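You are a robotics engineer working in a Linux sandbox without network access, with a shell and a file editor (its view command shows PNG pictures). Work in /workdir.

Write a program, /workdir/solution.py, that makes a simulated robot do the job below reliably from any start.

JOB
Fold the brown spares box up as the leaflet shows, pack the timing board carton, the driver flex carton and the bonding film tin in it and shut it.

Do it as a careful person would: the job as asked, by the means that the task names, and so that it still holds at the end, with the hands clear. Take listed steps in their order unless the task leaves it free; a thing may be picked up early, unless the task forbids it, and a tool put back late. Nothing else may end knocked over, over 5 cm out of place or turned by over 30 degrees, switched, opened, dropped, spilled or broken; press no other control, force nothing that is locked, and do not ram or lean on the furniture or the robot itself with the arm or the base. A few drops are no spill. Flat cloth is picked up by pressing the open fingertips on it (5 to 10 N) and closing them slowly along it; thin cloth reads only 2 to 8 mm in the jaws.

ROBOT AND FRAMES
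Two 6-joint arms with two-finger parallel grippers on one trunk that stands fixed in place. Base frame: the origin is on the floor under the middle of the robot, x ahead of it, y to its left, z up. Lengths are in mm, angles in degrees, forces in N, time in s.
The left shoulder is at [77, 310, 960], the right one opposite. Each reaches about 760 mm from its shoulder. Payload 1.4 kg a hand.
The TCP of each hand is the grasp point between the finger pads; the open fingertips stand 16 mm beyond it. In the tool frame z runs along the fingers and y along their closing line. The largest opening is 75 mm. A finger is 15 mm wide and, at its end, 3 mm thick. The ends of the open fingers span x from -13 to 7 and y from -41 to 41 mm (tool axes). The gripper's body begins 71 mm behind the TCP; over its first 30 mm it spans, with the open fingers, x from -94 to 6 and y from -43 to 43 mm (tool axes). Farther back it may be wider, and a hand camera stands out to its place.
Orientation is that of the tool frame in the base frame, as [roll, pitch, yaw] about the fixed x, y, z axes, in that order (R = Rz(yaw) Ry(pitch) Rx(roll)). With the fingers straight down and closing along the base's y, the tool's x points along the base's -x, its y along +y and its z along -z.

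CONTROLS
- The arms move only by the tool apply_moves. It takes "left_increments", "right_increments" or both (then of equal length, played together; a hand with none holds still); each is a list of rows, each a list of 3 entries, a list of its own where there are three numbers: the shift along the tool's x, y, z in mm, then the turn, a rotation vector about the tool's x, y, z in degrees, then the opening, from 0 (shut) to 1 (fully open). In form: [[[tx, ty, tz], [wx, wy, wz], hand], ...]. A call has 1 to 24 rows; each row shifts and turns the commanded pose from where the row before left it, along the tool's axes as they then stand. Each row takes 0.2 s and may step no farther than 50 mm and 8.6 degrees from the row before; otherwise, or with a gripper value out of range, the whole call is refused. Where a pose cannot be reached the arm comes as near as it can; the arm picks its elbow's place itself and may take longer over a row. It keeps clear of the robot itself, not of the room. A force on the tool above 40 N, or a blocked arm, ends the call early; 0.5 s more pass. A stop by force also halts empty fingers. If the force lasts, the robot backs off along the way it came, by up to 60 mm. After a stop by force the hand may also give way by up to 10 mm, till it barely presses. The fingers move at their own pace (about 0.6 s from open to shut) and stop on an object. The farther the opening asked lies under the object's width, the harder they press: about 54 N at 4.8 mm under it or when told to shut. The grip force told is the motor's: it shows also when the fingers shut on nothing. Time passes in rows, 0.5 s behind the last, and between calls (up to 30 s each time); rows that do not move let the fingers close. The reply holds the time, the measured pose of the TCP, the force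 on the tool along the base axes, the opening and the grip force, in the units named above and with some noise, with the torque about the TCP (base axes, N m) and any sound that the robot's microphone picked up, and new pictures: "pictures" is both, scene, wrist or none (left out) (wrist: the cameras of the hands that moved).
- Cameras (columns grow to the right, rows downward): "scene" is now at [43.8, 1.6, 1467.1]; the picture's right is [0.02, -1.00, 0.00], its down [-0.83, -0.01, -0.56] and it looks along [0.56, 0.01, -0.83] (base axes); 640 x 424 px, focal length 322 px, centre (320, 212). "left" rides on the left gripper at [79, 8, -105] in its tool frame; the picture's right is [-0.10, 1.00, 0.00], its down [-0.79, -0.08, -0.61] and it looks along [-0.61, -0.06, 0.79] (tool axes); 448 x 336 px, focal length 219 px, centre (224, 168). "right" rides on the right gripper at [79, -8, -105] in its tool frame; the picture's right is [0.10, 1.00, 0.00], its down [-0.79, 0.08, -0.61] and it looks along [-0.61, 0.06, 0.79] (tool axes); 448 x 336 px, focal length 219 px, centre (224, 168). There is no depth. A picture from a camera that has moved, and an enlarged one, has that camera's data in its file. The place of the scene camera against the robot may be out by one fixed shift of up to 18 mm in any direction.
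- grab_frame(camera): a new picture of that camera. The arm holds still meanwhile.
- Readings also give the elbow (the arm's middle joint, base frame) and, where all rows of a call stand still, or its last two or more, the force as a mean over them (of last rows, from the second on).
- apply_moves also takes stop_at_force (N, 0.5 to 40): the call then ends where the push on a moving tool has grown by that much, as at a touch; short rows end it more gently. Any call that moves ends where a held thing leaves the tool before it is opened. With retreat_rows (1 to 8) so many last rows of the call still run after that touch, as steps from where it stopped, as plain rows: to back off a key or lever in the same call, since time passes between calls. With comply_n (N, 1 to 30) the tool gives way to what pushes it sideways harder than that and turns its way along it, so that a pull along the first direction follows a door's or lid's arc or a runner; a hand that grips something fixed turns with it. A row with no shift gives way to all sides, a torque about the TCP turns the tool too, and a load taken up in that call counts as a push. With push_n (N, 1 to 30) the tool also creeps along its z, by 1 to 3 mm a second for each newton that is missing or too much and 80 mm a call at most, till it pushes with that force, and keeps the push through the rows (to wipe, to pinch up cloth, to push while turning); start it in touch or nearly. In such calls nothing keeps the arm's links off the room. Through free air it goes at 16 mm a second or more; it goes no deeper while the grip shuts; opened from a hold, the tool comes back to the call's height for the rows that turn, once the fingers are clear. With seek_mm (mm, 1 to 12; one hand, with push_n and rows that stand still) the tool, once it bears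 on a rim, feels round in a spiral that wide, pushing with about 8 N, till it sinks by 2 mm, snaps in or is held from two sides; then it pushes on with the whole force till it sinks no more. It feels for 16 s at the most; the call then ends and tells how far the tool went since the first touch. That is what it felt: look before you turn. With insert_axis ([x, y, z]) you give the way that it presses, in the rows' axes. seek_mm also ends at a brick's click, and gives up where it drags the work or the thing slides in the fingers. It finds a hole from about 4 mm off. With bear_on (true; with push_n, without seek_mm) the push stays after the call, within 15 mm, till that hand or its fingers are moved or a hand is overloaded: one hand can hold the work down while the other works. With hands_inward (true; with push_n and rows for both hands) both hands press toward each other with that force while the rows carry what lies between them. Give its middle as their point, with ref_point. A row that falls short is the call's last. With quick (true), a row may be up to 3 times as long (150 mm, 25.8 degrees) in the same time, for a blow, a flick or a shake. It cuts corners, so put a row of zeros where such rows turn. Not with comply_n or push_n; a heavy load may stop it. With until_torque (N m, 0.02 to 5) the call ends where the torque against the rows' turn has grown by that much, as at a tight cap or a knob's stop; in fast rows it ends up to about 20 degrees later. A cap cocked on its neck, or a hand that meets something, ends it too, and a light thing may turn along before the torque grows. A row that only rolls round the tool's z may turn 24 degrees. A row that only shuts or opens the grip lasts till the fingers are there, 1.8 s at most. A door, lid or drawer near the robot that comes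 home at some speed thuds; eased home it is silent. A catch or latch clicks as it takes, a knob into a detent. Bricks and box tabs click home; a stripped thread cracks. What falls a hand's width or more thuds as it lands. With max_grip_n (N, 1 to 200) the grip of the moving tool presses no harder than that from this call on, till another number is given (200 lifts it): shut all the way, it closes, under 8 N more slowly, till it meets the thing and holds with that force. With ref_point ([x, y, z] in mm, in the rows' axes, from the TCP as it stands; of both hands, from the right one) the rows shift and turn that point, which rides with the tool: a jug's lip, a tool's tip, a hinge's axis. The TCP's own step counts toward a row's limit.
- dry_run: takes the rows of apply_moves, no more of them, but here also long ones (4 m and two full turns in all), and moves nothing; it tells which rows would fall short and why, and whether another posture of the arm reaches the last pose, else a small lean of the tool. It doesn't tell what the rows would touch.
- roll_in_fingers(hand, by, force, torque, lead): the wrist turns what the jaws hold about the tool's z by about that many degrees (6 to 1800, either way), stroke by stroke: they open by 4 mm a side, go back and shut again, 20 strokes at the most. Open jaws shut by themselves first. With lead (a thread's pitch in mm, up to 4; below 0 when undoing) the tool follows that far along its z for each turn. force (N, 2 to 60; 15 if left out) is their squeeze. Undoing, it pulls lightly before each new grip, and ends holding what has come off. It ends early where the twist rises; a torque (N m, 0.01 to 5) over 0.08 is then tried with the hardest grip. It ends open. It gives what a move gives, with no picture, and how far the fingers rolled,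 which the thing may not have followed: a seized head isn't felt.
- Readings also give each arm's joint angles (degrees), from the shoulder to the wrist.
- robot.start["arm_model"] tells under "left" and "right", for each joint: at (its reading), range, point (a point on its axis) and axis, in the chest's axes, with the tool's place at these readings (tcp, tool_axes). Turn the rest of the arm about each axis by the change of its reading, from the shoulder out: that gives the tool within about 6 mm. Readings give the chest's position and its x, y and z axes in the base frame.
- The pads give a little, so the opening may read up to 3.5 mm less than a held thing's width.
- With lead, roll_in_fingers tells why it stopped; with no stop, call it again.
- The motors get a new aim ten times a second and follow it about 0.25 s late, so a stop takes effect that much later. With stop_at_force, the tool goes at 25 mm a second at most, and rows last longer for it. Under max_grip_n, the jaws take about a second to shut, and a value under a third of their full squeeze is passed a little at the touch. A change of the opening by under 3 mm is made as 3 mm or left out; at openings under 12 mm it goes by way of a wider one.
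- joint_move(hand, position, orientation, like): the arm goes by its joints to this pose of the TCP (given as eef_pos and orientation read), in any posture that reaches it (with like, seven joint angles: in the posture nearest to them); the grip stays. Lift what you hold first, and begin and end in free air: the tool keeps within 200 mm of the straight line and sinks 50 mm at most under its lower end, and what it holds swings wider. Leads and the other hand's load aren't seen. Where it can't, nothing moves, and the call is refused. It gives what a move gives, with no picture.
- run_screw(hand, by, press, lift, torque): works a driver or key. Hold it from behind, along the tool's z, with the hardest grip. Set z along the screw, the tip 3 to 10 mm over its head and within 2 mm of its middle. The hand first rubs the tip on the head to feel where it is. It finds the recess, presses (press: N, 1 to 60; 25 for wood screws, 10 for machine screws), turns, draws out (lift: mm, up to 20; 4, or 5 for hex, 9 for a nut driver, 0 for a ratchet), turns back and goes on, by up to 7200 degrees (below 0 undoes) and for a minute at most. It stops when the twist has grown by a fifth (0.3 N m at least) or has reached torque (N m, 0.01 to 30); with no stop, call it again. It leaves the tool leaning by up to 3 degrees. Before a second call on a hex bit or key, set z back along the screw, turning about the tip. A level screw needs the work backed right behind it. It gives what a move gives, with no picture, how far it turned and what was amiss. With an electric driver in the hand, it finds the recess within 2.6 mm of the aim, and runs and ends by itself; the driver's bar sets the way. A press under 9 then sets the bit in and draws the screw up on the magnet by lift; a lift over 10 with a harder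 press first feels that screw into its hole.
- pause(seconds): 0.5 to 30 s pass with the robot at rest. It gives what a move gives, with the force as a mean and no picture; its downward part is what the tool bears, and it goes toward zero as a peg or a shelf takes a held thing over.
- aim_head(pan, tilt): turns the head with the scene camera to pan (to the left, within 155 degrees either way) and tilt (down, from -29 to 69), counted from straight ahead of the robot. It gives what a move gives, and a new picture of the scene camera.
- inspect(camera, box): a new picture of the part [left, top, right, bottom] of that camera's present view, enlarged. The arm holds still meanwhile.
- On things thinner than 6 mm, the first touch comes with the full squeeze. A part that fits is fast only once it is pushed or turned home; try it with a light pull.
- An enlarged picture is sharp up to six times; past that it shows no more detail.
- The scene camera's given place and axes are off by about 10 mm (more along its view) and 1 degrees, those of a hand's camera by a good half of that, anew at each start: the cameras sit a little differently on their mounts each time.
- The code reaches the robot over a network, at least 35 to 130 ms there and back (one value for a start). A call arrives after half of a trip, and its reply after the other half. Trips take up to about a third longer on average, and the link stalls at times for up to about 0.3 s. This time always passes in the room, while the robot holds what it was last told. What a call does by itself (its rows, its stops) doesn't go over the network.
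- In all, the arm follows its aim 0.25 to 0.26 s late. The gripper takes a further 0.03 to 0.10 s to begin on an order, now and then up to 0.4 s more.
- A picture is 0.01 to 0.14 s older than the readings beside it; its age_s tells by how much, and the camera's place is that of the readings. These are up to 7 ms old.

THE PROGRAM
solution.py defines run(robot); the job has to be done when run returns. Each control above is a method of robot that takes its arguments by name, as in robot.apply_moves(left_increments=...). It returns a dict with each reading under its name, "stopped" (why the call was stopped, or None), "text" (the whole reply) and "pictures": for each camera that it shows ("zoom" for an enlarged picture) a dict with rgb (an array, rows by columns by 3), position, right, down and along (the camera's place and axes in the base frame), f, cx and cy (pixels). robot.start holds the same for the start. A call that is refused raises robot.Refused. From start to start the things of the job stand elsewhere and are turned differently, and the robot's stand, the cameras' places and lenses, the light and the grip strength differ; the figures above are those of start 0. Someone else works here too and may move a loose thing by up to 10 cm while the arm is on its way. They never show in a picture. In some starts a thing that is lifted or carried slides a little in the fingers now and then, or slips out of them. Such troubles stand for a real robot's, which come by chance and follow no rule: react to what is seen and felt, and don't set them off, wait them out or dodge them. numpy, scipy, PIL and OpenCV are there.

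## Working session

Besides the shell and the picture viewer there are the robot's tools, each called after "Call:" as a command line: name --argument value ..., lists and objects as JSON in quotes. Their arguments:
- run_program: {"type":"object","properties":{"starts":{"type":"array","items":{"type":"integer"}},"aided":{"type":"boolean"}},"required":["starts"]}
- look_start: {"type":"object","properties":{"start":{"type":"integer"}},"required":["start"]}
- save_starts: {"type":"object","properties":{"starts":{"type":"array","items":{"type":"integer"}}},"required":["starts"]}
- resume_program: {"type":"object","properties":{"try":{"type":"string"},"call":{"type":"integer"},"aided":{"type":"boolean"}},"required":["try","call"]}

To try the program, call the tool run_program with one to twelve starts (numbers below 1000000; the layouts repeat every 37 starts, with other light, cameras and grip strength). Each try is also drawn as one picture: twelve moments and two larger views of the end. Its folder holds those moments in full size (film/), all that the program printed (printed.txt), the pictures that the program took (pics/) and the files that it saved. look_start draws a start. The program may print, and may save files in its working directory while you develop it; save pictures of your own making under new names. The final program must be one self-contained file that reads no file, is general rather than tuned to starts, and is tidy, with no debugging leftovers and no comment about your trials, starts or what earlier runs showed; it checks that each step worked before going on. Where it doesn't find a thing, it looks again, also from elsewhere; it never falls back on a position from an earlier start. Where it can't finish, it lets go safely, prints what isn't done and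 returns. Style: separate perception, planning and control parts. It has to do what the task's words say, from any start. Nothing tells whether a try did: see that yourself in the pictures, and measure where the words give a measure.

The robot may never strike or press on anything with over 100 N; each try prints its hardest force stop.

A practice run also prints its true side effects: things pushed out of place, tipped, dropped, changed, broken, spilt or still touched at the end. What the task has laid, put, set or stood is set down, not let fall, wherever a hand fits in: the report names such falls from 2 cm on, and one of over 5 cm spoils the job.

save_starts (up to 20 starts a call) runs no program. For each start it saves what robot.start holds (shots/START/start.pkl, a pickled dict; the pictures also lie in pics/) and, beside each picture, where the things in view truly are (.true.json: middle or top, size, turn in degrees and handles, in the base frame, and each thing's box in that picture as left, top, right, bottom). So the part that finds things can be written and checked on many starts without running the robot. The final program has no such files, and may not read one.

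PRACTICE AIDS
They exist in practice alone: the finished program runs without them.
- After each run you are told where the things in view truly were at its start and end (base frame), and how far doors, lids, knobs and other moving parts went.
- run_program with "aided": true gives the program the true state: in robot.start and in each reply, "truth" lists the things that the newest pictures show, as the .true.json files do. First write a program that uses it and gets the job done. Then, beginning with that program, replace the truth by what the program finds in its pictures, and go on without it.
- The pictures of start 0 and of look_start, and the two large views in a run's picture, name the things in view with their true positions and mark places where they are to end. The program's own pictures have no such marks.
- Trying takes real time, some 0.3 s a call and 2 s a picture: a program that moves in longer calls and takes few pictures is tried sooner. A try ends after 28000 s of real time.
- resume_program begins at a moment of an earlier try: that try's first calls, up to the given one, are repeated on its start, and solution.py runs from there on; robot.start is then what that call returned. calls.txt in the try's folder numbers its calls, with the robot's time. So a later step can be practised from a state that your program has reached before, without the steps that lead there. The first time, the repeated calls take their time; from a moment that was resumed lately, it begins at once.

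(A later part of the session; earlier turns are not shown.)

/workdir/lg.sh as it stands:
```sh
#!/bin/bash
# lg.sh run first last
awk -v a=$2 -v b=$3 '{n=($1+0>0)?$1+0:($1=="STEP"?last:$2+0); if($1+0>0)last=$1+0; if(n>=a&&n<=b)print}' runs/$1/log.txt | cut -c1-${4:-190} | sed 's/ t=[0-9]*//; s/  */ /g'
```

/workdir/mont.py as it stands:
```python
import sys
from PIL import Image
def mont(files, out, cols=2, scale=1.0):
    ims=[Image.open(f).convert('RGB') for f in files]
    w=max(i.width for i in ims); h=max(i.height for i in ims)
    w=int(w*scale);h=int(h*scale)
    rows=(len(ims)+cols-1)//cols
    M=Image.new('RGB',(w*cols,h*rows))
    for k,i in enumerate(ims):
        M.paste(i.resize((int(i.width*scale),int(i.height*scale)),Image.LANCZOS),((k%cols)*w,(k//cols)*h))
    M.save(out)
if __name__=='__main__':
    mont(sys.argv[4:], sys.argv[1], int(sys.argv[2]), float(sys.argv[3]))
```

```bash
cd /workdir; for s in 4 17; do echo == $s; n=$(grep "STEP 10" runs/077_start$s/log.txt | sed 's/.*call \([0-9]*\).*/\1/'); m=$(grep "STEP 11" runs/077_start$s/log.txt | sed 's/.*call \([0-9]*\).*/\1/'); echo $n $m; ./lg.sh 077_start$s $n $m 230 | grep -E "LOOK|flap|!!|back_off" | sed 's/ F\[[^]]*\]//g; s/ w[0-9.]*//g' | cut -c1-130 | head -24; done
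```

```text
== 4
308 432
 LOOK 308 fold_front:300 share 0.88 [-1.9 0.8] 0.9 front 89/89
 LOOK 324 carry:81 share 0.80 [-1.8 1.8] -0.1
 LOOK 335 raise_back:422 share 0.67 [-2.2 1.3] 0.8 back 45/44
339 fold_wing:434 Rw=154 flap=-17 (478,-108,21) |l [58 155 112] miss[1 3 -3]
341 fold_wing:437 Rw=90 flap=-6 (478,-107,21) |l [81 151 119] miss[-1 1 -1]
346 fold_wing:434 Lw=152 flap=-17 (477,-107,22) |l [-62 154 112] miss[-4 1 -3]
348 fold_wing:437 Lw=90 flap=-6 (478,-107,22) |l [-84 152 118] miss[-2 1 -1]
351 fold_flap:448 (478,-107,22) |l [-23 205 132] miss[-3 2 -4]
352 fold_flap:449 flap=0 (478,-107,22) |l [-20 202 133] miss[0 -1 -2]
353 fold_flap:450 flap=106 (478,-107,22) |l [-18 231 55] miss[2 1 3]
354 fold_flap:452 flap=50 (477,-107,22) |l [-17 204 126] miss[3 -1 1]
355 fold_flap:453 (477,-107,22) |l [-20 205 163] miss[0 0 -1]
 LOOK 360 carry:81 share 0.09 [-4.1 2.6] 0.6 back 37/30
 LOOK 364 attempt:689 share 0.89 [-1.9 1. ] 0.1 back 30/30 flap 54/50 Rw 94/90 Lw 91/90
 LOOK 378 carry:81 share 0.70 [-0.7 3.9] 0.1
381 raise_back:410 top=85 lid=2 flap=122 (477,-109,21,tilt 1) |l [-1 108 28] miss[-1 -0 5]
382 raise_back:411 lid=4 flap=172 (479,-110,21,tilt 1) |l [1 106 28] miss[1 -2 5]
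386 raise_back:419 back=44 lid=0 flap=104 (479,-111,21) |l [-1 98 38] miss[-1 -1 3] |r [-29 -70 5] miss[-1 -3 -4]
 LOOK 388 raise_back:422 share 0.76 [-2.1 1.6] 0.5 back 44/44
 LOOK 394 carry:81 share 0.64 [ 9.1 -0.4] 6.5 back 61/44
395 back_off:96 (421,-25,-55) |r [-46 -68 11] miss[-0 -0 0]
396 back_off:97 (421,-25,-55) |r [-46 -67 72] miss[-0 1 1]
 LOOK 399 attempt:689 share 0.71 [9.3 8.9] 0.1 back 61/42 flap 125/104 Rw 108/90 Lw 73/90
409 back_off:96 (426,-17,-55) |r [-36 -72 49] miss[1 1 -0]
== 17
327 476
 LOOK 327 fold_front:300 share 0.91 [-3.1 2.8] 0.6 front 89/89
 LOOK 339 carry:81 share 0.88 [-3.4 3.3] 0.7
 LOOK 350 raise_back:422 share 0.74 [-2.6 2.7] 0.5 back 45/44
354 fold_wing:434 flap=-14 Rw=150 (481,-110,22) |l [55 149 116] miss[-3 -4 1]
355 fold_wing:434 flap=-18 Rw=156 (481,-110,22) |l [56 155 112] miss[-1 2 -3]
357 fold_wing:437 flap=-8 Rw=90 (481,-109,22) |l [83 151 119] miss[1 -0 0]
362 fold_wing:434 Lw=152 flap=-17 back=49 (480,-109,23) |l [-61 154 110] miss[-4 1 -5]
364 fold_wing:437 Lw=90 lid=-1 flap=-8 back=44 (481,-109,23) |l [-83 153 115] miss[-1 2 -4]
367 fold_flap:448 (481,-109,23) |l [-20 208 129] miss[-0 3 -5]
368 fold_flap:449 flap=0 (481,-109,22) |l [-19 206 129] miss[1 2 -5]
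369 fold_flap:450 flap=106 (481,-109,22) |l [-18 233 53] miss[2 4 1]
370 fold_flap:452 lid=2 flap=50 (481,-109,22) |l [-18 206 125] miss[2 1 0]
371 fold_flap:453 (481,-109,22) |l [-18 209 161] miss[2 4 -4]
 LOOK 375 carry:81 share 0.33 [-2.8 2.2] 0.0 back 37/30
 LOOK 379 attempt:689 share 0.96 [-3.7 3.3] -0.4 back 28/30 flap 51/50 Rw 91/90 Lw 80/90
 LOOK 391 carry:81 share 0.84 [-2. 2.1] -0.5
394 raise_back:410 lid=2 flap=125 (481,-109,23) |l [2 109 28] miss[2 1 5]
395 raise_back:411 lid=-0 flap=4 (481,-110,23) |l [3 109 20] miss[3 1 -3]
396 raise_back:415 Lbe=90 lid=-6 flap=1 (482,-111,22) |l [1 67 44] miss[1 -2 -2] |r [-31 -47 8] miss[0 -2 -1]
398 raise_back:418 Lbe=87 lid=-0 flap=3 (482,-111,22) |l [2 99 33] miss[2 0 -1]
399 raise_back:419 flap=21 back=44 (482,-111,22) |l [-1 100 34] miss[-1 1 -1] |r [-33 -63 7] miss[-1 -1 -2]
 LOOK 401 raise_back:422 share 0.39 [-4.9 3.2] -3.4 back 41/44
 LOOK 407 carry:81 share 0.32 [-5.8 2.3] 0.1 back 41/43
 LOOK 411 attempt:689 share 0.94 [-3.6 3.1] -0.1 back 41/43 flap 25/21 Rw 91/90 Lw 86/90
```

```bash
cd /workdir; python3 mont.py tmp/m.png 3 0.7 runs/077_start4/fit_360.jpg runs/077_start17/fit_375.jpg runs/077_start17/fit_407.jpg runs/077_start4/fit_394.jpg runs/077_start4/fit_399.jpg runs/077_start17/fit_401.jpg; sed -n 187,215p src2/see.py; grep -n "def search_folds" -A22 src2/see.py
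```

```text
def locate_box(view, box, folds, free):
    """As fit_box, from a rough pose and with no good guess of the free creases' angles."""
    box, folds, _ = fit_box(view, box, search_folds(view, box, folds, free), (), (16, 12, 8, 5))
    return fit_box(view, box, search_folds(view, box, folds, free), free, (8, 5, 3, 2, 2))


def item_candidates(view, item, table, count=3):
    """The places on the table where the picture has the most of the item's colour."""
    xs, ys = np.arange(170.0, 720, 4), np.arange(-560.0, 560, 4)
    tint = np.maximum(view.plan(view.tint(item.hue), xs, ys, table + Item.HEIGHT / 2), 0) ** 2
    blobs = ndimage.gaussian_filter(tint, 4) - ndimage.gaussian_filter(tint, 12)
    rows, columns = np.nonzero(blobs == ndimage.maximum_filter(blobs, 21))
    order = np.argsort(-blobs[rows, columns])[:count]
    return [np.array([xs[rows[k]], ys[columns[k]], table]) for k in order]


def locate_item(view, item, near):
    """The pose of the item, if the picture shows it near this place and at its height."""
    around = filled(view.card.shape, [view.project(near + item.points * [1, 1, 0] * (1 + 45 / item.size.min()) @ turn)
                                      for turn in (rot(Z, yaw) for yaw in range(0, 180, 20))])
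    labels, count = ndimage.label(ndimage.binary_opening((view.tint(item.hue) > 0.22) & (around > 0)))
    if count == 0:
        return None
    sizes = np.bincount(labels.ravel())[1:]
    rows, columns = np.nonzero(np.r_[False, sizes > 0.1 * sizes.max()][labels])
    ways = direction(np.arange(0, 360, 7.5))
    extents = (np.c_[columns, rows] @ ways).max(0)
    scale = view.focal / length(near - view.pose[:3, 3])

94:def search_folds(view, box, folds, free):
95-    """The angles of the free creases with which the box covers the most of the card's colour."""
96-    gain = (view.card - 0.5) * (1 - view.hidden)
97-    degree = 0.3 * (view.focal / length(box[:3, 3] - view.pose[:3, 3])) ** 2
98-
99-    def merit(trial):
100-        return (view.silhouette(box, trial) * gain).sum() - degree * sum(abs(trial[name] - folds[name]) for name in free)
101-
102-    best = folds
103-    if 'back' in free and 'lid' in free:
104-        best = max([best] + [{**best, 'back': back, 'lid': lid} for back, lid in product(range(0, 91, 10), repeat=2)],
105-                   key=merit)
106-    for name in free:
107-        angles = np.arange(best[name] % 6 - 18, 125 if name == 'flap' else 102, 6)
108-        best = max(({**best, name: angle} for angle in angles), key=merit)
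109-    return best
110-
111-
112-def across(pixels, further):
113-    """Unit vectors square to the ways from some pixels to others."""
114-    ways = further - pixels
115-    return np.c_[ways[:, 1], -ways[:, 0]] / (np.linalg.norm(ways, axis=1)[:, None] + 1e-9)
116-
```

View /workdir/tmp/m.png

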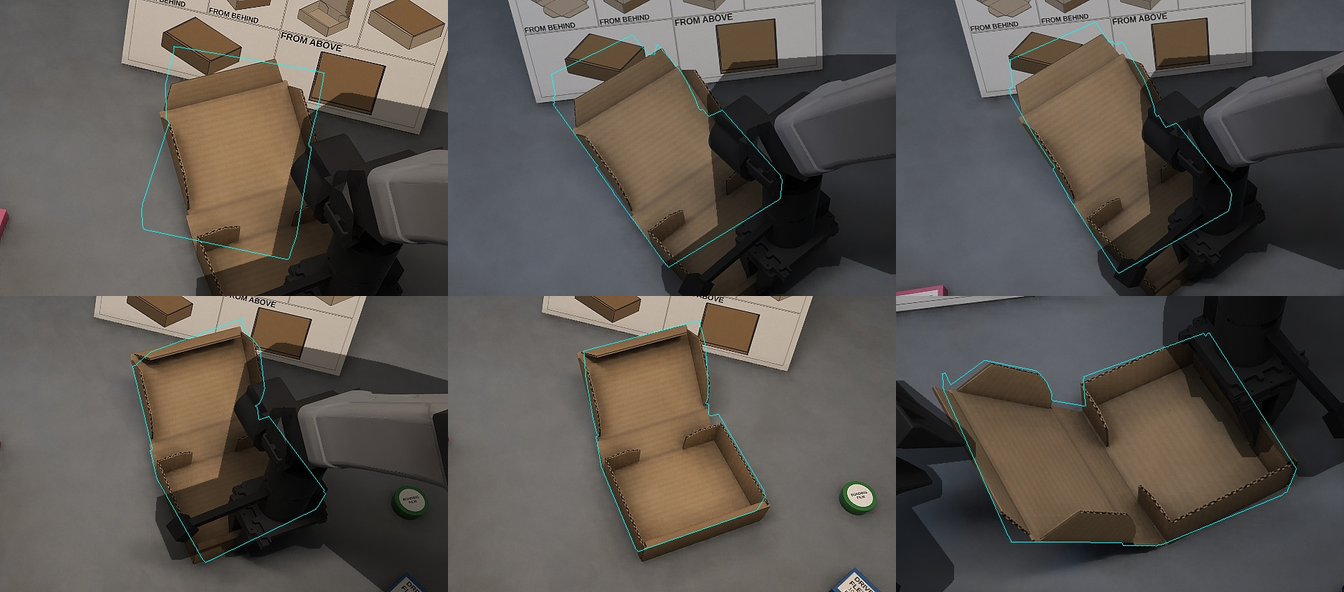

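```bash
cd /workdir; ls; wc -l src2/*.py; cat use.sh; cat lg.sh; cat src2/job.py
```

```text
dev
dev2
lg.sh
mont.py
old
pics
runs
shots
solution.py
src
src2
start0
tmp
use.sh
   101 src2/bench.py
   152 src2/blank.py
   409 src2/ctl.py
   117 src2/geo.py
   705 src2/job.py
   443 src2/plan.py
   249 src2/see.py
  2176 total
#!/bin/bash
# use.sh 'python statements with robot in scope'
cat > /workdir/solution.py <<EOT
import sys
sys.path.insert(0,'/workdir/dev2'); sys.dont_write_bytecode=True
import h
from h import *
def run(robot):
    $1
EOT
#!/bin/bash
# lg.sh run first last
awk -v a=$2 -v b=$3 '{n=($1+0>0)?$1+0:($1=="STEP"?last:$2+0); if($1+0>0)last=$1+0; if(n>=a&&n<=b)print}' runs/$1/log.txt | cut -c1-${4:-190} | sed 's/ t=[0-9]*//; s/  */ /g'
from plan import *

# =============================================================================
# The job: moves that all its steps share
# =============================================================================

FRONT_WALL = 8.7    # its thickness once it is rolled


class Hands:
    def __init__(self, robot):
        self.rig = Rig(robot)
        self.arms = self.rig.arms
        self.bench = Bench(self.rig)
        self.holder = None      # the side whose hand holds a wall of the box
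        self.grip = None        # that hand's pose in the box's frame

    def go(self, steps):
        """Takes hands through free air to their steps, given by side."""
        obstacles = self.bench.obstacles()
        self.rig.play({side: transit(self.arms[side], step, obstacles) for side, step in steps.items()})
        for side in steps:
            if length(self.arms[side].miss) > 18:
                self.rig.synchronise(side)

    def approach(self, steps):
        """As go, towards the box while it lies loose."""
        self.go(steps)
        if self.bench.box_has_moved():
            raise Trouble('the box has been moved')

    def is_parked(self, side):
        return length((self.arms[side].aim - parking_pose(side, self.bench.table))[:3, 3]) < 40

    def park(self, *sides):
        steps = {side: Step(parking_pose(side, self.bench.table), point=TIP) for side in sides if not self.is_parked(side)}
        if steps:
            self.go(steps)

    def look(self, *free):
        """Clears the view, finds the box and measures these creases."""
        self.park(*SIDES)
        self.bench.find_box(*free)

    def press_on(self, side, pose, push):
        self.rig.move(side, Step(drawn_back(pose, 6), 0, point=TIP), stride=15)
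        self.rig.move(side, Step(raised(pose, -3)), Step(pose, push=push), stride=4)

    def let_up(self, side, pose, distance=70):
        self.rig.move(side, Step(push=-8 * Z), Step(raised(pose, -2), push=NO_PUSH), Step(raised(pose, 4)),
                      Step(drawn_back(pose, distance)), stride=25)

    def take_wall(self, side, grip, thickness, force):
        pose = self.bench.box @ grip
        self.approach({side: Step(raised(pose, 57), thickness + 30, point=TIP)})
        self.rig.move(side, Step(raised(pose, 42), thickness + 20))
        self.rig.settle(side, within=2.5)
        self.rig.move(side, Step(pose), stride=15)
        self.rig.grip(side, force, thickness, 'the wall')
        self.holder, self.grip = side, grip

    def leave_wall(self):
        side, self.holder = self.holder, None
        pose = self.bench.box @ self.grip
        self.rig.move(side, Step(pose, push=NO_PUSH, point=TIP), Step(opening=self.arms[side].width + 18), Step(), Step(),
                      Step(raised(pose, 58)))

    def follow_holder(self):
        self.bench.box = box_under(self.arms[self.holder].pose, self.grip, self.bench.table)

    def station(self, name):
        return station(name, self.bench.folds, self.bench.room, self.bench.table)

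    def carry(self, goal, *free):
        """Slides the box to the goal by the wall that is held, and sees how it then lies in the hand."""
        bench, side = self.bench, self.holder
        way = sliding_way(bench.box, goal, bench.folds, bench.room)
        self.rig.move(side, *[Step(raised(box, 2) @ self.grip, push=NO_PUSH) for box in way], stride=14)
        self.rig.settle(side)
        self.follow_holder()
        bench.find_box(*free)
        if not is_near(bench.box, box_under(self.arms[side].pose, self.grip, bench.table), 10, 4):
            self.holder = None
            raise Trouble('the box has slid in the fingers')
        self.grip = inverse(bench.box) @ box_under(self.arms[side].aim, self.grip, bench.table) @ self.grip

    def back_off(self):
        """Stops pushing, sets the box level, lets go and draws back."""
        for side in sorted(SIDES, key=lambda side: side == self.holder):
            arm = self.arms[side]
            with suppress(Trouble):
                if side == self.holder:
                    self.follow_holder()
                    self.leave_wall()
                elif not self.is_parked(side):
                    self.rig.move(side, Step(push=NO_PUSH), Step(opening=min(arm.width + 14, FULL_OPENING)), Step(), Step())
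                    self.rig.move(side, Step(drawn_back(arm.aim, 60)), stride=15)


# =============================================================================
# The job: getting ready
# =============================================================================

def find_blank(hands):
    hands.go({side: Step(parking_pose(side, hands.bench.table)) for side in SIDES})
    for side in SIDES:
        hands.rig.synchronise(side)
    hands.bench.find_blank()
    hands.look()


def calibrate(hands, side, least):
    """Learns an arm's errors from pictures of the flat blank that its hand takes in varied postures."""
    arm, box, sightings = hands.arms[side], hands.bench.box, []
    if arm.sightings >= 9:
        return
    for pose in survey_poses(arm, side, box):
        with suppress(Trouble):     # any posture that the arm gets to will do
            hands.go({side: Step(pose, FULL_OPENING)})
        camera, covariance, fitting = locate_camera(hands.rig.hand_view(side), box)
        if fitting > 90:
            sightings.append((arm.reading, arm.command, camera, covariance))
            if len(sightings) in (1, 3):
                arm.calibrate(sightings)
    hands.look()
    if len(sightings) < least or not is_near(box, hands.bench.box, 2, 0.7):
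        raise Trouble('the blank was not seen often enough in one place')
    if arm.calibrate(sightings) > 1.5:
        raise Trouble('the pictures of the blank do not agree')
    arm.sightings = len(sightings)


def draw_into_place(hands):
    """Slides the flat blank, stroke by stroke, to where its sides are folded."""
    bench = hands.bench
    for _ in range(9):
        if is_near(bench.box, hands.station('sides'), 10, 4):
            return
        make_way(hands)
        ways = [stroke_way(bench.box, hands.station('sides'), bench.room, share) for share in (1, 0.6, 0.3)]
        strokes = ((way, drag_stroke(hands.arms, way, bench.room)) for way in ways)
        way, stroke = next((each for each in strokes if each[1]), (None, None))
        if stroke is None:
            raise Trouble('the blank lies out of reach')
        drag(hands, stroke)
        bench.box = way[-1]
        hands.look()
    raise Trouble('the blank does not follow the fingers')


def drag(hands, stroke):
    hands.approach({side: Step(raised(poses[0], 25), 0, point=TIP) for side, poses in stroke.items()})
    steps = {}
    for side, poses in stroke.items():
        steps[side] = [Step(raised(poses[0], 5)), Step(poses[0], push=-7 * Z)]
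        for first, last in zip(poses, poses[1:]):
            way = last[:3, 3] - first[:3, 3]
            steps[side].append(Step(last, push=7 * (0.45 * way / max(length(way), 1.0) - Z)))
        steps[side] += [Step(push=-2 * Z), Step(raised(poses[-1], 20), push=NO_PUSH)]
    hands.rig.move_both(steps, stride=12)


# =============================================================================
# The job: folding the tray
# =============================================================================

def fold_side(hands, side):
    """Folds a side over while the other hand holds the base down."""
    rig, bench, name = hands.rig, hands.bench, ('side', side)
    if bench.folds[name] > 52:
        return
    jaws = Jaws(bench.box @ crease_frame(name), -side)
    outer, _, inner = jaws.fingers()
    hold = fingertip_on(bench.box, -side, 45, 0, CARD, 30)
    flat = bench.folds[name] < 15
    hands.approach({side: inner(-24, 20, -4, 75) if flat else outer(62, 12, -30, 60),
                    -side: Step(shift(55 * Z - 70 * jaws.outward) @ hold, 0)})
    if flat:
        prise_side(hands, side, jaws)
    rig.move_both({side: [outer(55, 4, -30, 42)], -side: [Step(raised(hold, 12))]})
    hands.press_on(-side, hold, 3 * jaws.outward - 20 * Z)
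    rig.move(side, outer(53, -1, -30, 42), outer(42, -1, -30, 42, (-6, 0)), stride=5)
    rig.move(side, outer(36, 8, -30, 42, (-6, 1)), outer(23, 20, -8, 42, (-6, 0)), stride=5)
    rig.move(side, outer(0, 25, 3, 42, (-5, 0)), outer(-22, 20, -3, 42, (-7, -3)), stride=8)
    rig.move(side, outer(12, 30, -5, 42), outer(30, 60, -10, 42), stride=10)
    hands.let_up(-side, hold)
    bench.folds[name] = 68
    hands.look(name)
    if bench.folds[name] <= 52:
        raise Trouble('the side has not stayed up')


def prise_side(hands, side, jaws):
    """Lifts a side's edge off the table: one finger presses the base, the other bites on the edge, the hand rocks."""
    rig = hands.rig
    outer, _, inner = jaws.fingers()
    rig.move(side, inner(-24, 9, -4, 75))
    rig.settle(side, within=2)
    rig.move(side, inner(-24, 0, -4, 75), inner(-24, CARD, -4, 75, (0, -14)), stride=4)
    rig.move(side, inner(-24, CARD, -4, 69, (0, -14), 55), max_grip_n=6)
    width = hands.arms[side].width
    rig.move(side, inner(-24, CARD, -3, width, (-3, -21), width - 18), max_grip_n=14)
    rig.move(side, inner(-24, CARD, 24, width - 6, (-3, -21), width - 18), turn=6)
    rig.move(side, inner(-24, CARD, 22, 75, (0, -12)), inner(-24, CARD + 6, 10, 75), outer(57, 8, -30, 60), turn=6)


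def set_sides(hands):
    """Bends both sides far over and holds them there, so that they spring back no farther than upright."""
    rig, bench = hands.rig, hands.bench
    names = [('side', side) for side in SIDES]
    jaws = {side: Jaws(bench.box @ crease_frame(('side', side)), -side) for side in SIDES}

    def step(side, x, z, push=(0, 0)):
        return jaws[side].step(0, x, z, -15, 0, push)

    def places():
        return np.transpose([jaws[side].place(hands.arms[side].pose) for side in SIDES])

    hands.approach({side: step(side, 42, 60) for side in SIDES})
    rig.move_both({side: [step(side, 38, 29)] for side in SIDES})
    rig.settle(*SIDES, within=2)
    rig.move_both({side: [step(side, 22, 29, (-1, 0)), step(side, 4, 30, (-4, 0)), step(side, -19, 24, (-6.5, -3))]
                   for side in SIDES}, stride=8)
    first, forces, end = places()[1], np.full(2, 14.0), rig.clock + 18
    while rig.clock < end:
        if places()[0].min() < -42:
            raise Trouble('a finger has slipped over its side')
        rig.move_both({side: [step(side, -21, 21, (-6, -force)), Step(), Step(), Step()] for side, force in zip(SIDES, forces)})
        sunk = first - places()[1]
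        forces = np.clip(forces + 1.5 * (sunk < 3.2) - 4 * (sunk > 3.9), 4, 22)
    rig.move_both({side: [step(side, -17, 25, (-4, -2)), step(side, 14, 32), step(side, 26, 65)] for side in SIDES}, stride=10)
    bench.folds.update(with_walls(88, -13, -13))
    hands.look(*names)
    if min(bench.folds[name] for name in names) < 78:
        raise Trouble('the sides do not stand upright')


def fold_ears(hands, side):
    """Folds both ears of a side in, while the other hand holds the lid down."""
    bench = hands.bench
    goal = ear_station(hands.arms, bench.box, bench.folds, bench.room, side)
    if goal is not bench.box:
        make_way(hands, goal)
        hands.take_wall(LEFT, side_wall_grip(LEFT), CARD, 25)
        hands.carry(goal)
        hands.leave_wall()
    hold = lid_hold(bench.box, -side)
    hands.approach({-side: Step(drawn_back(hold, 65), 0)})
    hands.press_on(-side, hold, -12 * Z)
    for ear in ears_to_fold(bench.folds, side):
        fold_ear(hands, side, ear)
    hands.let_up(-side, hold)
    hands.look()


def fold_ear(hands, side, ear):
    rig, box, folds = hands.rig, hands.bench.box, hands.bench.folds
    sweep = ear_sweep(hands.arms[side], box, ear, folds[ear])
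    if sweep is None:
        raise Trouble('the ear lies out of reach')
    first, lean, most = sweep
    at, reach = partial(ear_pinch, box, ear), partial(ear_reach, box, ear, folds[ear], first, lean)
    hands.go({side: reach(back=35)})
    rig.move(side, reach(), stride=10)
    rig.move(side, at(first, 24, lean=lean, radius=33), at(first, 12, lean=lean), stride=8, max_grip_n=25)
    rig.grip(side, 25, CARD, 'the ear')
    folds[ear] = max(first, 20)
    rig.move(side, *[at(angle, push=1, lean=np.interp(angle, (first, 110), (lean, 15)))
                     for angle in np.linspace(first, most, 22)[1:]], turn=7.5)
    folds[ear] = 60
    rig.check_grip(side, CARD, 'the ear')
    rig.wait(12)
    rig.move(side, *[at(angle) for angle in np.linspace(most, 87, 11)[1:]], turn=7.5)
    rig.move(side, at(87, 18), Step(), at(87, 18, back=45), stride=12)
    folds[ear] = TRAY[ear]


def fold_front(hands):
    """Raises the front wall, rolls its inner half over the ears and presses the tabs into their slots."""
    bench = hands.bench
    if bench.folds['front'] > 80:
        return
    make_way(hands)
    hands.take_wall(LEFT, side_wall_grip(LEFT), CARD, 25)
    hands.carry(hands.station('front'))
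    curled = bench.folds['top'] + bench.folds['inner'] > 55
    if curled:
        catch_front(hands)
    else:
        raise_front(hands)
    bench.folds.update(front=52, top=40, inner=20)
    clicks = hands.rig.clicks
    roll_front(hands, 60 if curled else 76)
    hands.leave_wall()
    for inset in (3, 6, 0):
        if hands.rig.clicks == clicks:
            latch_front(hands, inset)
    hands.rig.move(RIGHT, Step(opening=30, push=NO_PUSH), Step(), Step(raised(hands.arms[RIGHT].aim, 55)))
    bench.folds.update(front=90, top=90, inner=90)
    hands.look('front')
    if bench.folds['front'] <= 80:
        bench.folds.update(top=45, inner=45)
        raise Trouble('the front wall has sprung open')


def front_jaws(hands):
    return Jaws(hands.bench.box @ crease_frame('front', 20), -1, -15)


def side_wall_pressed(hands):
    """The left hand pressing the box on the table against the right hand's push."""
    return Step(hands.bench.box @ raised(hands.grip, -8), push=4 * front_jaws(hands).outward - 20 * Z)


def raise_front(hands):
    """The left hand lifts the box a little, so that the right fingers get under the front wall and push it up."""
    rig, bench, box, grip, jaws = hands.rig, hands.bench, hands.bench.box, hands.grip, front_jaws(hands)
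    middle, out = jaws.fingers()[1], jaws.outward
    hands.go({RIGHT: middle(115, 40, -22, 0)})
< truncated lines 357-445 >
...1 / 3, 2 / 3, 1)])
    hands.go({LEFT: lid_pinch(tipped(box, tip), rest, opening=60, back=80)})
    rig.move(LEFT, lid_pinch(tipped(box, tip), rest, opening=60), stride=15)
    rig.grip(LEFT, 40, CARD, 'the lid')
    way = [(tipped(box, min(tip, angle)), max(rest, slope), lift)
           for angle, slope, lift in ((27, 0, 0), (24, 5, 2), (21, 10, 4), (18, 15, 5), (12, 24, 5), (6, 33, 5), (0, 42, 5))]
    way += [(box, slope, 5 + max(0, slope - 75) / 30) for slope in np.linspace(48, 90, 8)]
    rig.move_both({RIGHT: [counter_hold(pose, grip, slope, lift) for pose, slope, lift in way],
                   LEFT: [lid_pinch(pose, slope, -max(0, slope - 78) / 2, push=lift) for pose, slope, lift in way]})
    rig.wait(5)
    rig.move(LEFT, *[lid_pinch(box, slope, push=(slope - 48) / 10) for slope in np.linspace(80, 48, 5)])
    rig.move_both({LEFT: [lid_pinch(box, 48, opening=30), Step(), lid_pinch(box, 48, opening=40, back=85)],
                   RIGHT: [Step(box @ grip, push=-6 * Z, point=TIP), Step(), Step()]})
    bench.folds['back'] = 45
    bench.find_box('back')
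    if bench.folds['back'] < 30:
        raise Trouble('the back wall has not stayed up')


def fold_wing(hands, side):
    rig, folds = hands.rig, hands.bench.folds
    at = partial(wing_pinch, hands.bench.box, side)
    rest, first = max(folds['back'], 42), max(folds['wing', side], 0)
    come_to_lid(hands, at(rest, first, 44, back=85))
    rig.move(LEFT, at(rest, first, 44), stride=15)
    rig.grip(LEFT, 25, CARD, 'the wing')
    rig.move(LEFT, *[at(50, angle) for angle in np.linspace(first, 160, 23)[1:]], turn=7.5)
    rig.check_grip(LEFT, CARD, 'the wing')
    rig.wait(10)
    rig.move(LEFT, *[at(50, angle) for angle in np.linspace(160, 90, 11)[1:-1]], at(rest, 90), turn=7.5)
    rig.move(LEFT, at(rest, 90, 18), Step(), at(rest, 90, 18, back=85), stride=18)
    folds['wing', side] = 90


def fold_flap(hands):
    """Lowers the lid while it bends the flap, to stay within the wrist's reach, and then raises it again."""
    rig, folds = hands.rig, hands.bench.folds
    at = partial(flap_pinch, hands.bench.box)
    rest, first = folds['back'], folds['flap']
    come_to_lid(hands, at(rest, first, 50, back=45))
    rig.move(LEFT, at(rest, first, 50), stride=15)
    rig.grip(LEFT, 25, CARD, 'the flap')
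    rig.move(LEFT, *[at(max(rest - angle / 2, 12), angle) for angle in np.linspace(first, 108, 16)[1:]], turn=7.5)
    rig.check_grip(LEFT, CARD, 'the flap')
    rig.move(LEFT, *[at(*pair) for pair in np.linspace((12, 108), (55, 44), 9)[1:]], at(46, 48), at(38, 52))
    rig.move(LEFT, at(38, 52, 20), Step(), at(38, 52, 20, back=40), stride=12)
    folds.update(back=37, flap=52)


def come_to_lid(hands, step):
    if hands.is_parked(LEFT):
        hands.go({LEFT: step})
    else:
        hands.rig.move(LEFT, step, stride=25, turn=7.5)


# =============================================================================
# The job: the items
# =============================================================================

def find_item(hands, item):
    """Finds an item with the scene camera, or else from above with a hand's camera."""
    bench = hands.bench
    if bench.find_item(item):
        return bench.items[item]
    for side in SIDES:
        for pose in lookout_poses(side, bench.table):
            hands.go({side: Step(pose, FULL_OPENING)})
            view = hands.rig.hand_view(side)
            if any(bench.spot_item(view, item, bench.resting_place(place)) for place in item_candidates(view, item, bench.table)):
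                hands.park(side)
                return bench.items[item]
        hands.park(side)
    raise Trouble(f'the {item.name} is nowhere to be seen')


def make_way(hands, by_way_of=None):
    """Sets aside each item that lies where the box has yet to go."""
    bench = hands.bench
    footprint = Footprint(bench.box, bench.folds, bench.room, by_way_of)
    for item in ITEMS:
        glimpse = item_candidates(hands.rig.head, item, bench.table)[0]
        if item not in bench.items or length(glimpse - bench.items[item][:3, 3]) > 20:
            find_item(hands, item)
    for item in sorted(ITEMS, key=lambda each: -abs(bench.items[each][1, 3])):
        for attempt in range(5):
            if footprint.distance(apply(bench.items[item], item.points)).min() > 22:
                break
            if attempt == 4:
                raise Trouble(f'the {item.name} is in the way')
            others = {other: pose for other, pose in bench.items.items() if other is not item}
            try:
                transfer(hands, item, free_places(item, bench.items[item], others, footprint, bench.room))
            except Trouble as trouble:
                print(f'While setting the {item.name} aside: {trouble}.')
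                hands.back_off()
            hands.look()
            find_item(hands, item)


def pack(hands, item):
    find_item(hands, item)
    if not hands.bench.is_packed(item):
        transfer(hands, item, item.berths(hands.bench.box))
        hands.look()
        find_item(hands, item)
    if not hands.bench.is_packed(item):
        raise Trouble(f'the {item.name} does not lie in its place')


def transfer(hands, item, targets):
    """Takes an item from where it was seen to one of the target poses."""
    bench = hands.bench
    grasp, target = choose_grasp(hands.arms, item, bench.items[item], targets, bench.box, bench.obstacles(but=item))
    place = pick(hands, grasp)
    try:
        set_down(hands, grasp, target)
    except Trouble:
        if hands.arms[grasp.side].width > grasp.width - 6:
            set_down(hands, grasp, place)
        raise


def pick(hands, grasp):
    """Looks at the item once more from just above it, and grips it. Returns its pose."""
    rig, bench, side, item = hands.rig, hands.bench, grasp.side, grasp.item
    place = bench.items[item]
    hands.go({side: grasp.step(place, 50, FULL_OPENING)})
    if not bench.spot_item(rig.hand_view(side), item, place[:3, 3]):
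        raise Trouble(f'the {item.name} is no longer there')
    seen = bench.items[item]
    turn = 0 if item.round else wrap(yaw_of(seen) - yaw_of(place), item.symmetry)
    if apart(place, seen)[0] > 15 or abs(turn) > 15:
        raise Trouble(f'the {item.name} has been moved')
    place = level(*seen[:3, 3], yaw_of(place) + turn)
    rig.move(side, grasp.step(place, 22, grasp.width + grasp.PLAY), Step(), stride=15)
    rig.settle(side)
    rig.move(side, grasp.step(place, 0, grasp.width + grasp.PLAY), stride=8)
    rig.settle(side, within=2)
    rig.grip(side, 18, grasp.width, f'the {item.name}')
    return place


def set_down(hands, grasp, target):
    """Carries the item that is held to the target and lets go of it once it rests there."""
    rig, bench, side, item = hands.rig, hands.bench, grasp.side, grasp.item
    arm = hands.arms[side]
    now = box_under(arm.aim, grasp.pose, bench.table)
    way = carrying_way(item, now, target, bench.box, bench.obstacles(but=item))
    rig.move(side, *[grasp.step(pose) for pose in way], stride=14)
    rig.check_grip(side, grasp.width, f'the {item.name}')
    rig.move(side, grasp.step(target, 24), stride=12)
    rig.settle(side)
    rig.move(side, grasp.step(target, 4), grasp.step(target, -1, push=2), stride=7)
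    if arm.miss[2] > 9:
        raise Trouble(f'the {item.name} has met something')
    rig.move(side, grasp.step(target, 0, grasp.width + grasp.PLAY - 2), Step(), Step())
    bench.items[item] = target
    rig.move(side, grasp.step(target, 58, grasp.width + grasp.PLAY - 2), stride=15)


# =============================================================================
# The job: shutting the box
# =============================================================================

def shut_box(hands):
    bench = hands.bench
    if bench.folds['back'] + bench.folds['lid'] < 160:
        hands.take_wall(RIGHT, front_wall_grip(0), FRONT_WALL, 60)
        hands.carry(hands.station('shut'), 'back', 'lid', 'flap')
        straddle = partial(lid_straddle, lid_jaws(hands)[0])
        swing_lid_over(hands, straddle)
        if not any(tuck_flap(hands, straddle) for _ in range(3)):
            raise Trouble('the flap does not go in')
    else:
        hands.approach({RIGHT: lid_jaws(hands)[1].step(0, -12, 82, -8, 16)})
    press_lid(hands)
    bench.folds.update(SHUT)
    hands.look('back', 'lid', 'flap')
    if bench.folds['back'] + bench.folds['lid'] < 173 or bench.folds['flap'] < 35:
        raise Trouble('the lid is not down')


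def lid_jaws(hands):
    """The left jaws across the back wall and the right ones across the front wall."""
    return Jaws(hands.bench.box @ crease_frame('back'), 1, 12), Jaws(hands.bench.box @ crease_frame('front'), -1)


def swing_lid_over(hands, straddle):
    """The left fingers push the back wall upright and the lid over, till the flap hangs above the front wall."""
    rig, folds = hands.rig, hands.bench.folds
    back, front = lid_jaws(hands)
    behind, stop = partial(lid_push, back), front.fingers()[0]
    slope, bend = folds['back'], max(folds['lid'], 0)
    rake, over = max(slope + bend - 22, 10), max(bend, 17)
    last_rake = max(20, over + 3)
    rig.move(LEFT, behind(slope, bend, 60, offset=(125, 130 - bend)), behind(slope, bend, rake + 10, offset=(125, 30)),
             behind(slope, bend, rake, offset=(90, 0)), stride=25, turn=7.5, max_grip_n=25)
    rig.move(LEFT, behind(slope, bend, rake, offset=11 * direction(slope + bend - 70)), stride=15)
    rig.move(LEFT, *[behind(angle, bend, each, 1.5) for angle, each in np.linspace((slope, rake), (90, last_rake), 7)],
             behind(90, (bend + over) / 2, last_rake, 4), behind(90, over, last_rake, 4), stride=12)
    widths = np.linspace(0, straddle(over, 4, 0).opening, 9)[1:]
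    rig.move(LEFT, *[behind(90, over, last_rake - 2, 4, opening=width) for width in widths], straddle(over, 4, 0))
    hands.holder = None
    rig.move(RIGHT, stop(1.4, 12, 0, 22, (-3, 0)), Step(), stop(1.4, 36, 0, 22, (-3, 0)), stop(1.4, 36, -55, 26, (-4, 0)), turn=7)
    rig.move_both({LEFT: [straddle(max(angle, over), 4, 0) for angle in (25, 35, 45, 50)],
                   RIGHT: [stop(1.4, 36, -55, 26, (-force, 0)) for force in (4, 3.5, 2.5, 2)]})
    rig.move(RIGHT, front.step(0, 35, 55, -55, 26))


def tuck_flap(hands, straddle):
    """The right hand bends the flap in and leads it inside the front wall while the lid comes down. Tells whether it is in."""
    rig, bench, ajar = hands.rig, hands.bench, 62
    rig.move_both({LEFT: [straddle(ajar, 3.5, 0)], RIGHT: [shoehorn(lid_jaws(hands)[1], (45, 95), 0, -10)]})
    bench.folds.update(back=90, lid=ajar)
    bench.find_box('lid', 'flap', turn=15)
    front, bend, rest = lid_jaws(hands)[1], bench.folds['lid'], min(bench.folds['flap'], 80)
    horn = partial(shoehorn, front)
    rig.move(RIGHT, horn(flap_edge(bend, rest) + (12, -9), 0, -10), stride=12)
    rig.settle(RIGHT, within=2)
    last = next(angle for angle in range(130) if flap_edge(bend, angle)[0] < -10)
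    way = [(flap_edge(bend, angle) + (3, -9), push, tilt)
           for angle, push, tilt in np.linspace((rest, 1, -10), (max(last, rest), 3.2, -28), 5)]
    extra = 0
    for place, push, tilt in way + [((-7, 58), 3, -28), ((-7, 53), 3, -28)]:
        rig.move_both({LEFT: [straddle(ajar, 3.5, 0.55 * push)], RIGHT: [horn(place, push + extra, tilt)]}, stride=6)
        extra = np.clip(extra + 0.15 * hands.arms[RIGHT].miss @ front.outward, -3, 3)
    way = [(ajar, 3.5, 52, 6), (70, 5, 50, 6), (76, 7, 48, 6)]
    rig.move_both({LEFT: [straddle(angle, on_lid, 0.55 * push) for angle, on_lid, _, push in way],
                   RIGHT: [horn((-17, z), push) for *_, z, push in way]}, stride=4)
    rig.move(LEFT, straddle(81, 10, 3.5), Step(), stride=5)
    if hands.arms[LEFT].miss[2] > 6 or hands.arms[RIGHT].miss[2] > 5 or front.place(hands.arms[RIGHT].pose)[0] > -3:
        rig.move_both({LEFT: [straddle(ajar, 2, 3), straddle(ajar, 2, 0)],
                       RIGHT: [horn((-15, 70), 4), horn((45, 95))]}, stride=8)
        return False
    rig.move_both({LEFT: [straddle(81, 5, 3), straddle(81, 3, 0), straddle(81, 2.5, 0)],
                   RIGHT: [horn((-15, 50), 4), horn((2, 78)), front.step(0, -12, 82, -8, 16)]}, stride=8)
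    bench.folds.update(SHUT)
    return True


def press_lid(hands):
    """Presses the lid's front edge down flush with the top of the front wall."""
    back, front = lid_jaws(hands)
    middle = front.fingers()[1]
    hands.rig.move(RIGHT, middle(-12, 47, -8, 16, (0, -3)), middle(-12, 47, -8, 16, (0, -9)), stride=8)
    if not hands.is_parked(LEFT):
        loose = lid_straddle(back, 88, 0, 0)
        hands.rig.move(LEFT, loose, Step(drawn_back(loose.pose, 60)))
    hands.rig.move(RIGHT, middle(-12, 50, -8, 16), middle(20, 100, -30, 16))


# =============================================================================
# The job as a whole
# =============================================================================

TRIES = 4


def job_steps():
    """Each step's name, what does it, and the creases that may stand at any angle if it goes wrong."""
    sides = [('side', side) for side in SIDES]
    steps = [('find the box', find_blank, None)]
    steps += [(f'calibrate the {HANDS[side]} arm', partial(calibrate, side=side, least=2), []) for side in SIDES]
    steps += [('find the free part of the table', lambda hands: hands.bench.take_bearings(), []),
              ('draw the blank into place', draw_into_place, [])]
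    steps += [(f'calibrate the {HANDS[side]} arm fully', partial(calibrate, side=side, least=7), []) for side in SIDES]
    steps += [(f'fold the {HANDS[side]} side up', partial(fold_side, side=side), [('side', side)]) for side in SIDES]
    steps += [('set the sides upright', set_sides, sides)]
    steps += [(f'fold the {HANDS[side]} ears in', partial(fold_ears, side=side), []) for side in (RIGHT, LEFT)]
    steps += [('roll the front wall', fold_front, ['front', 'inner']),
              ('fold the back wall and the lid', fold_lid, ['back', 'flap', *WINGS])]
    steps += [(f'pack the {item.name}', partial(pack, item=item), []) for item in ITEMS]
    return steps + [('shut the box', shut_box, ['back', 'lid', 'flap'])]


def attempt(hands, name, step, creases):
    """Tries a step, and after trouble looks and tries again. Tells whether it is done."""
    for earlier in range(TRIES):
        try:
            if earlier and creases is not None:
                hands.look(*creases)
            step(hands)
            return True
        except Trouble as trouble:
            print(f'While trying to {name}: {trouble}.')
            hands.back_off()
    return False


def run(robot):
    hands = Hands(robot)
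    steps = job_steps()
    while steps and attempt(hands, *steps[0]):
        steps.pop(0)
    with suppress(Trouble):
        hands.park(*SIDES)
    print('Not done: ' + ', '.join(name for name, *_ in steps) + '.' if steps else 'The box is folded, packed and shut.')
```

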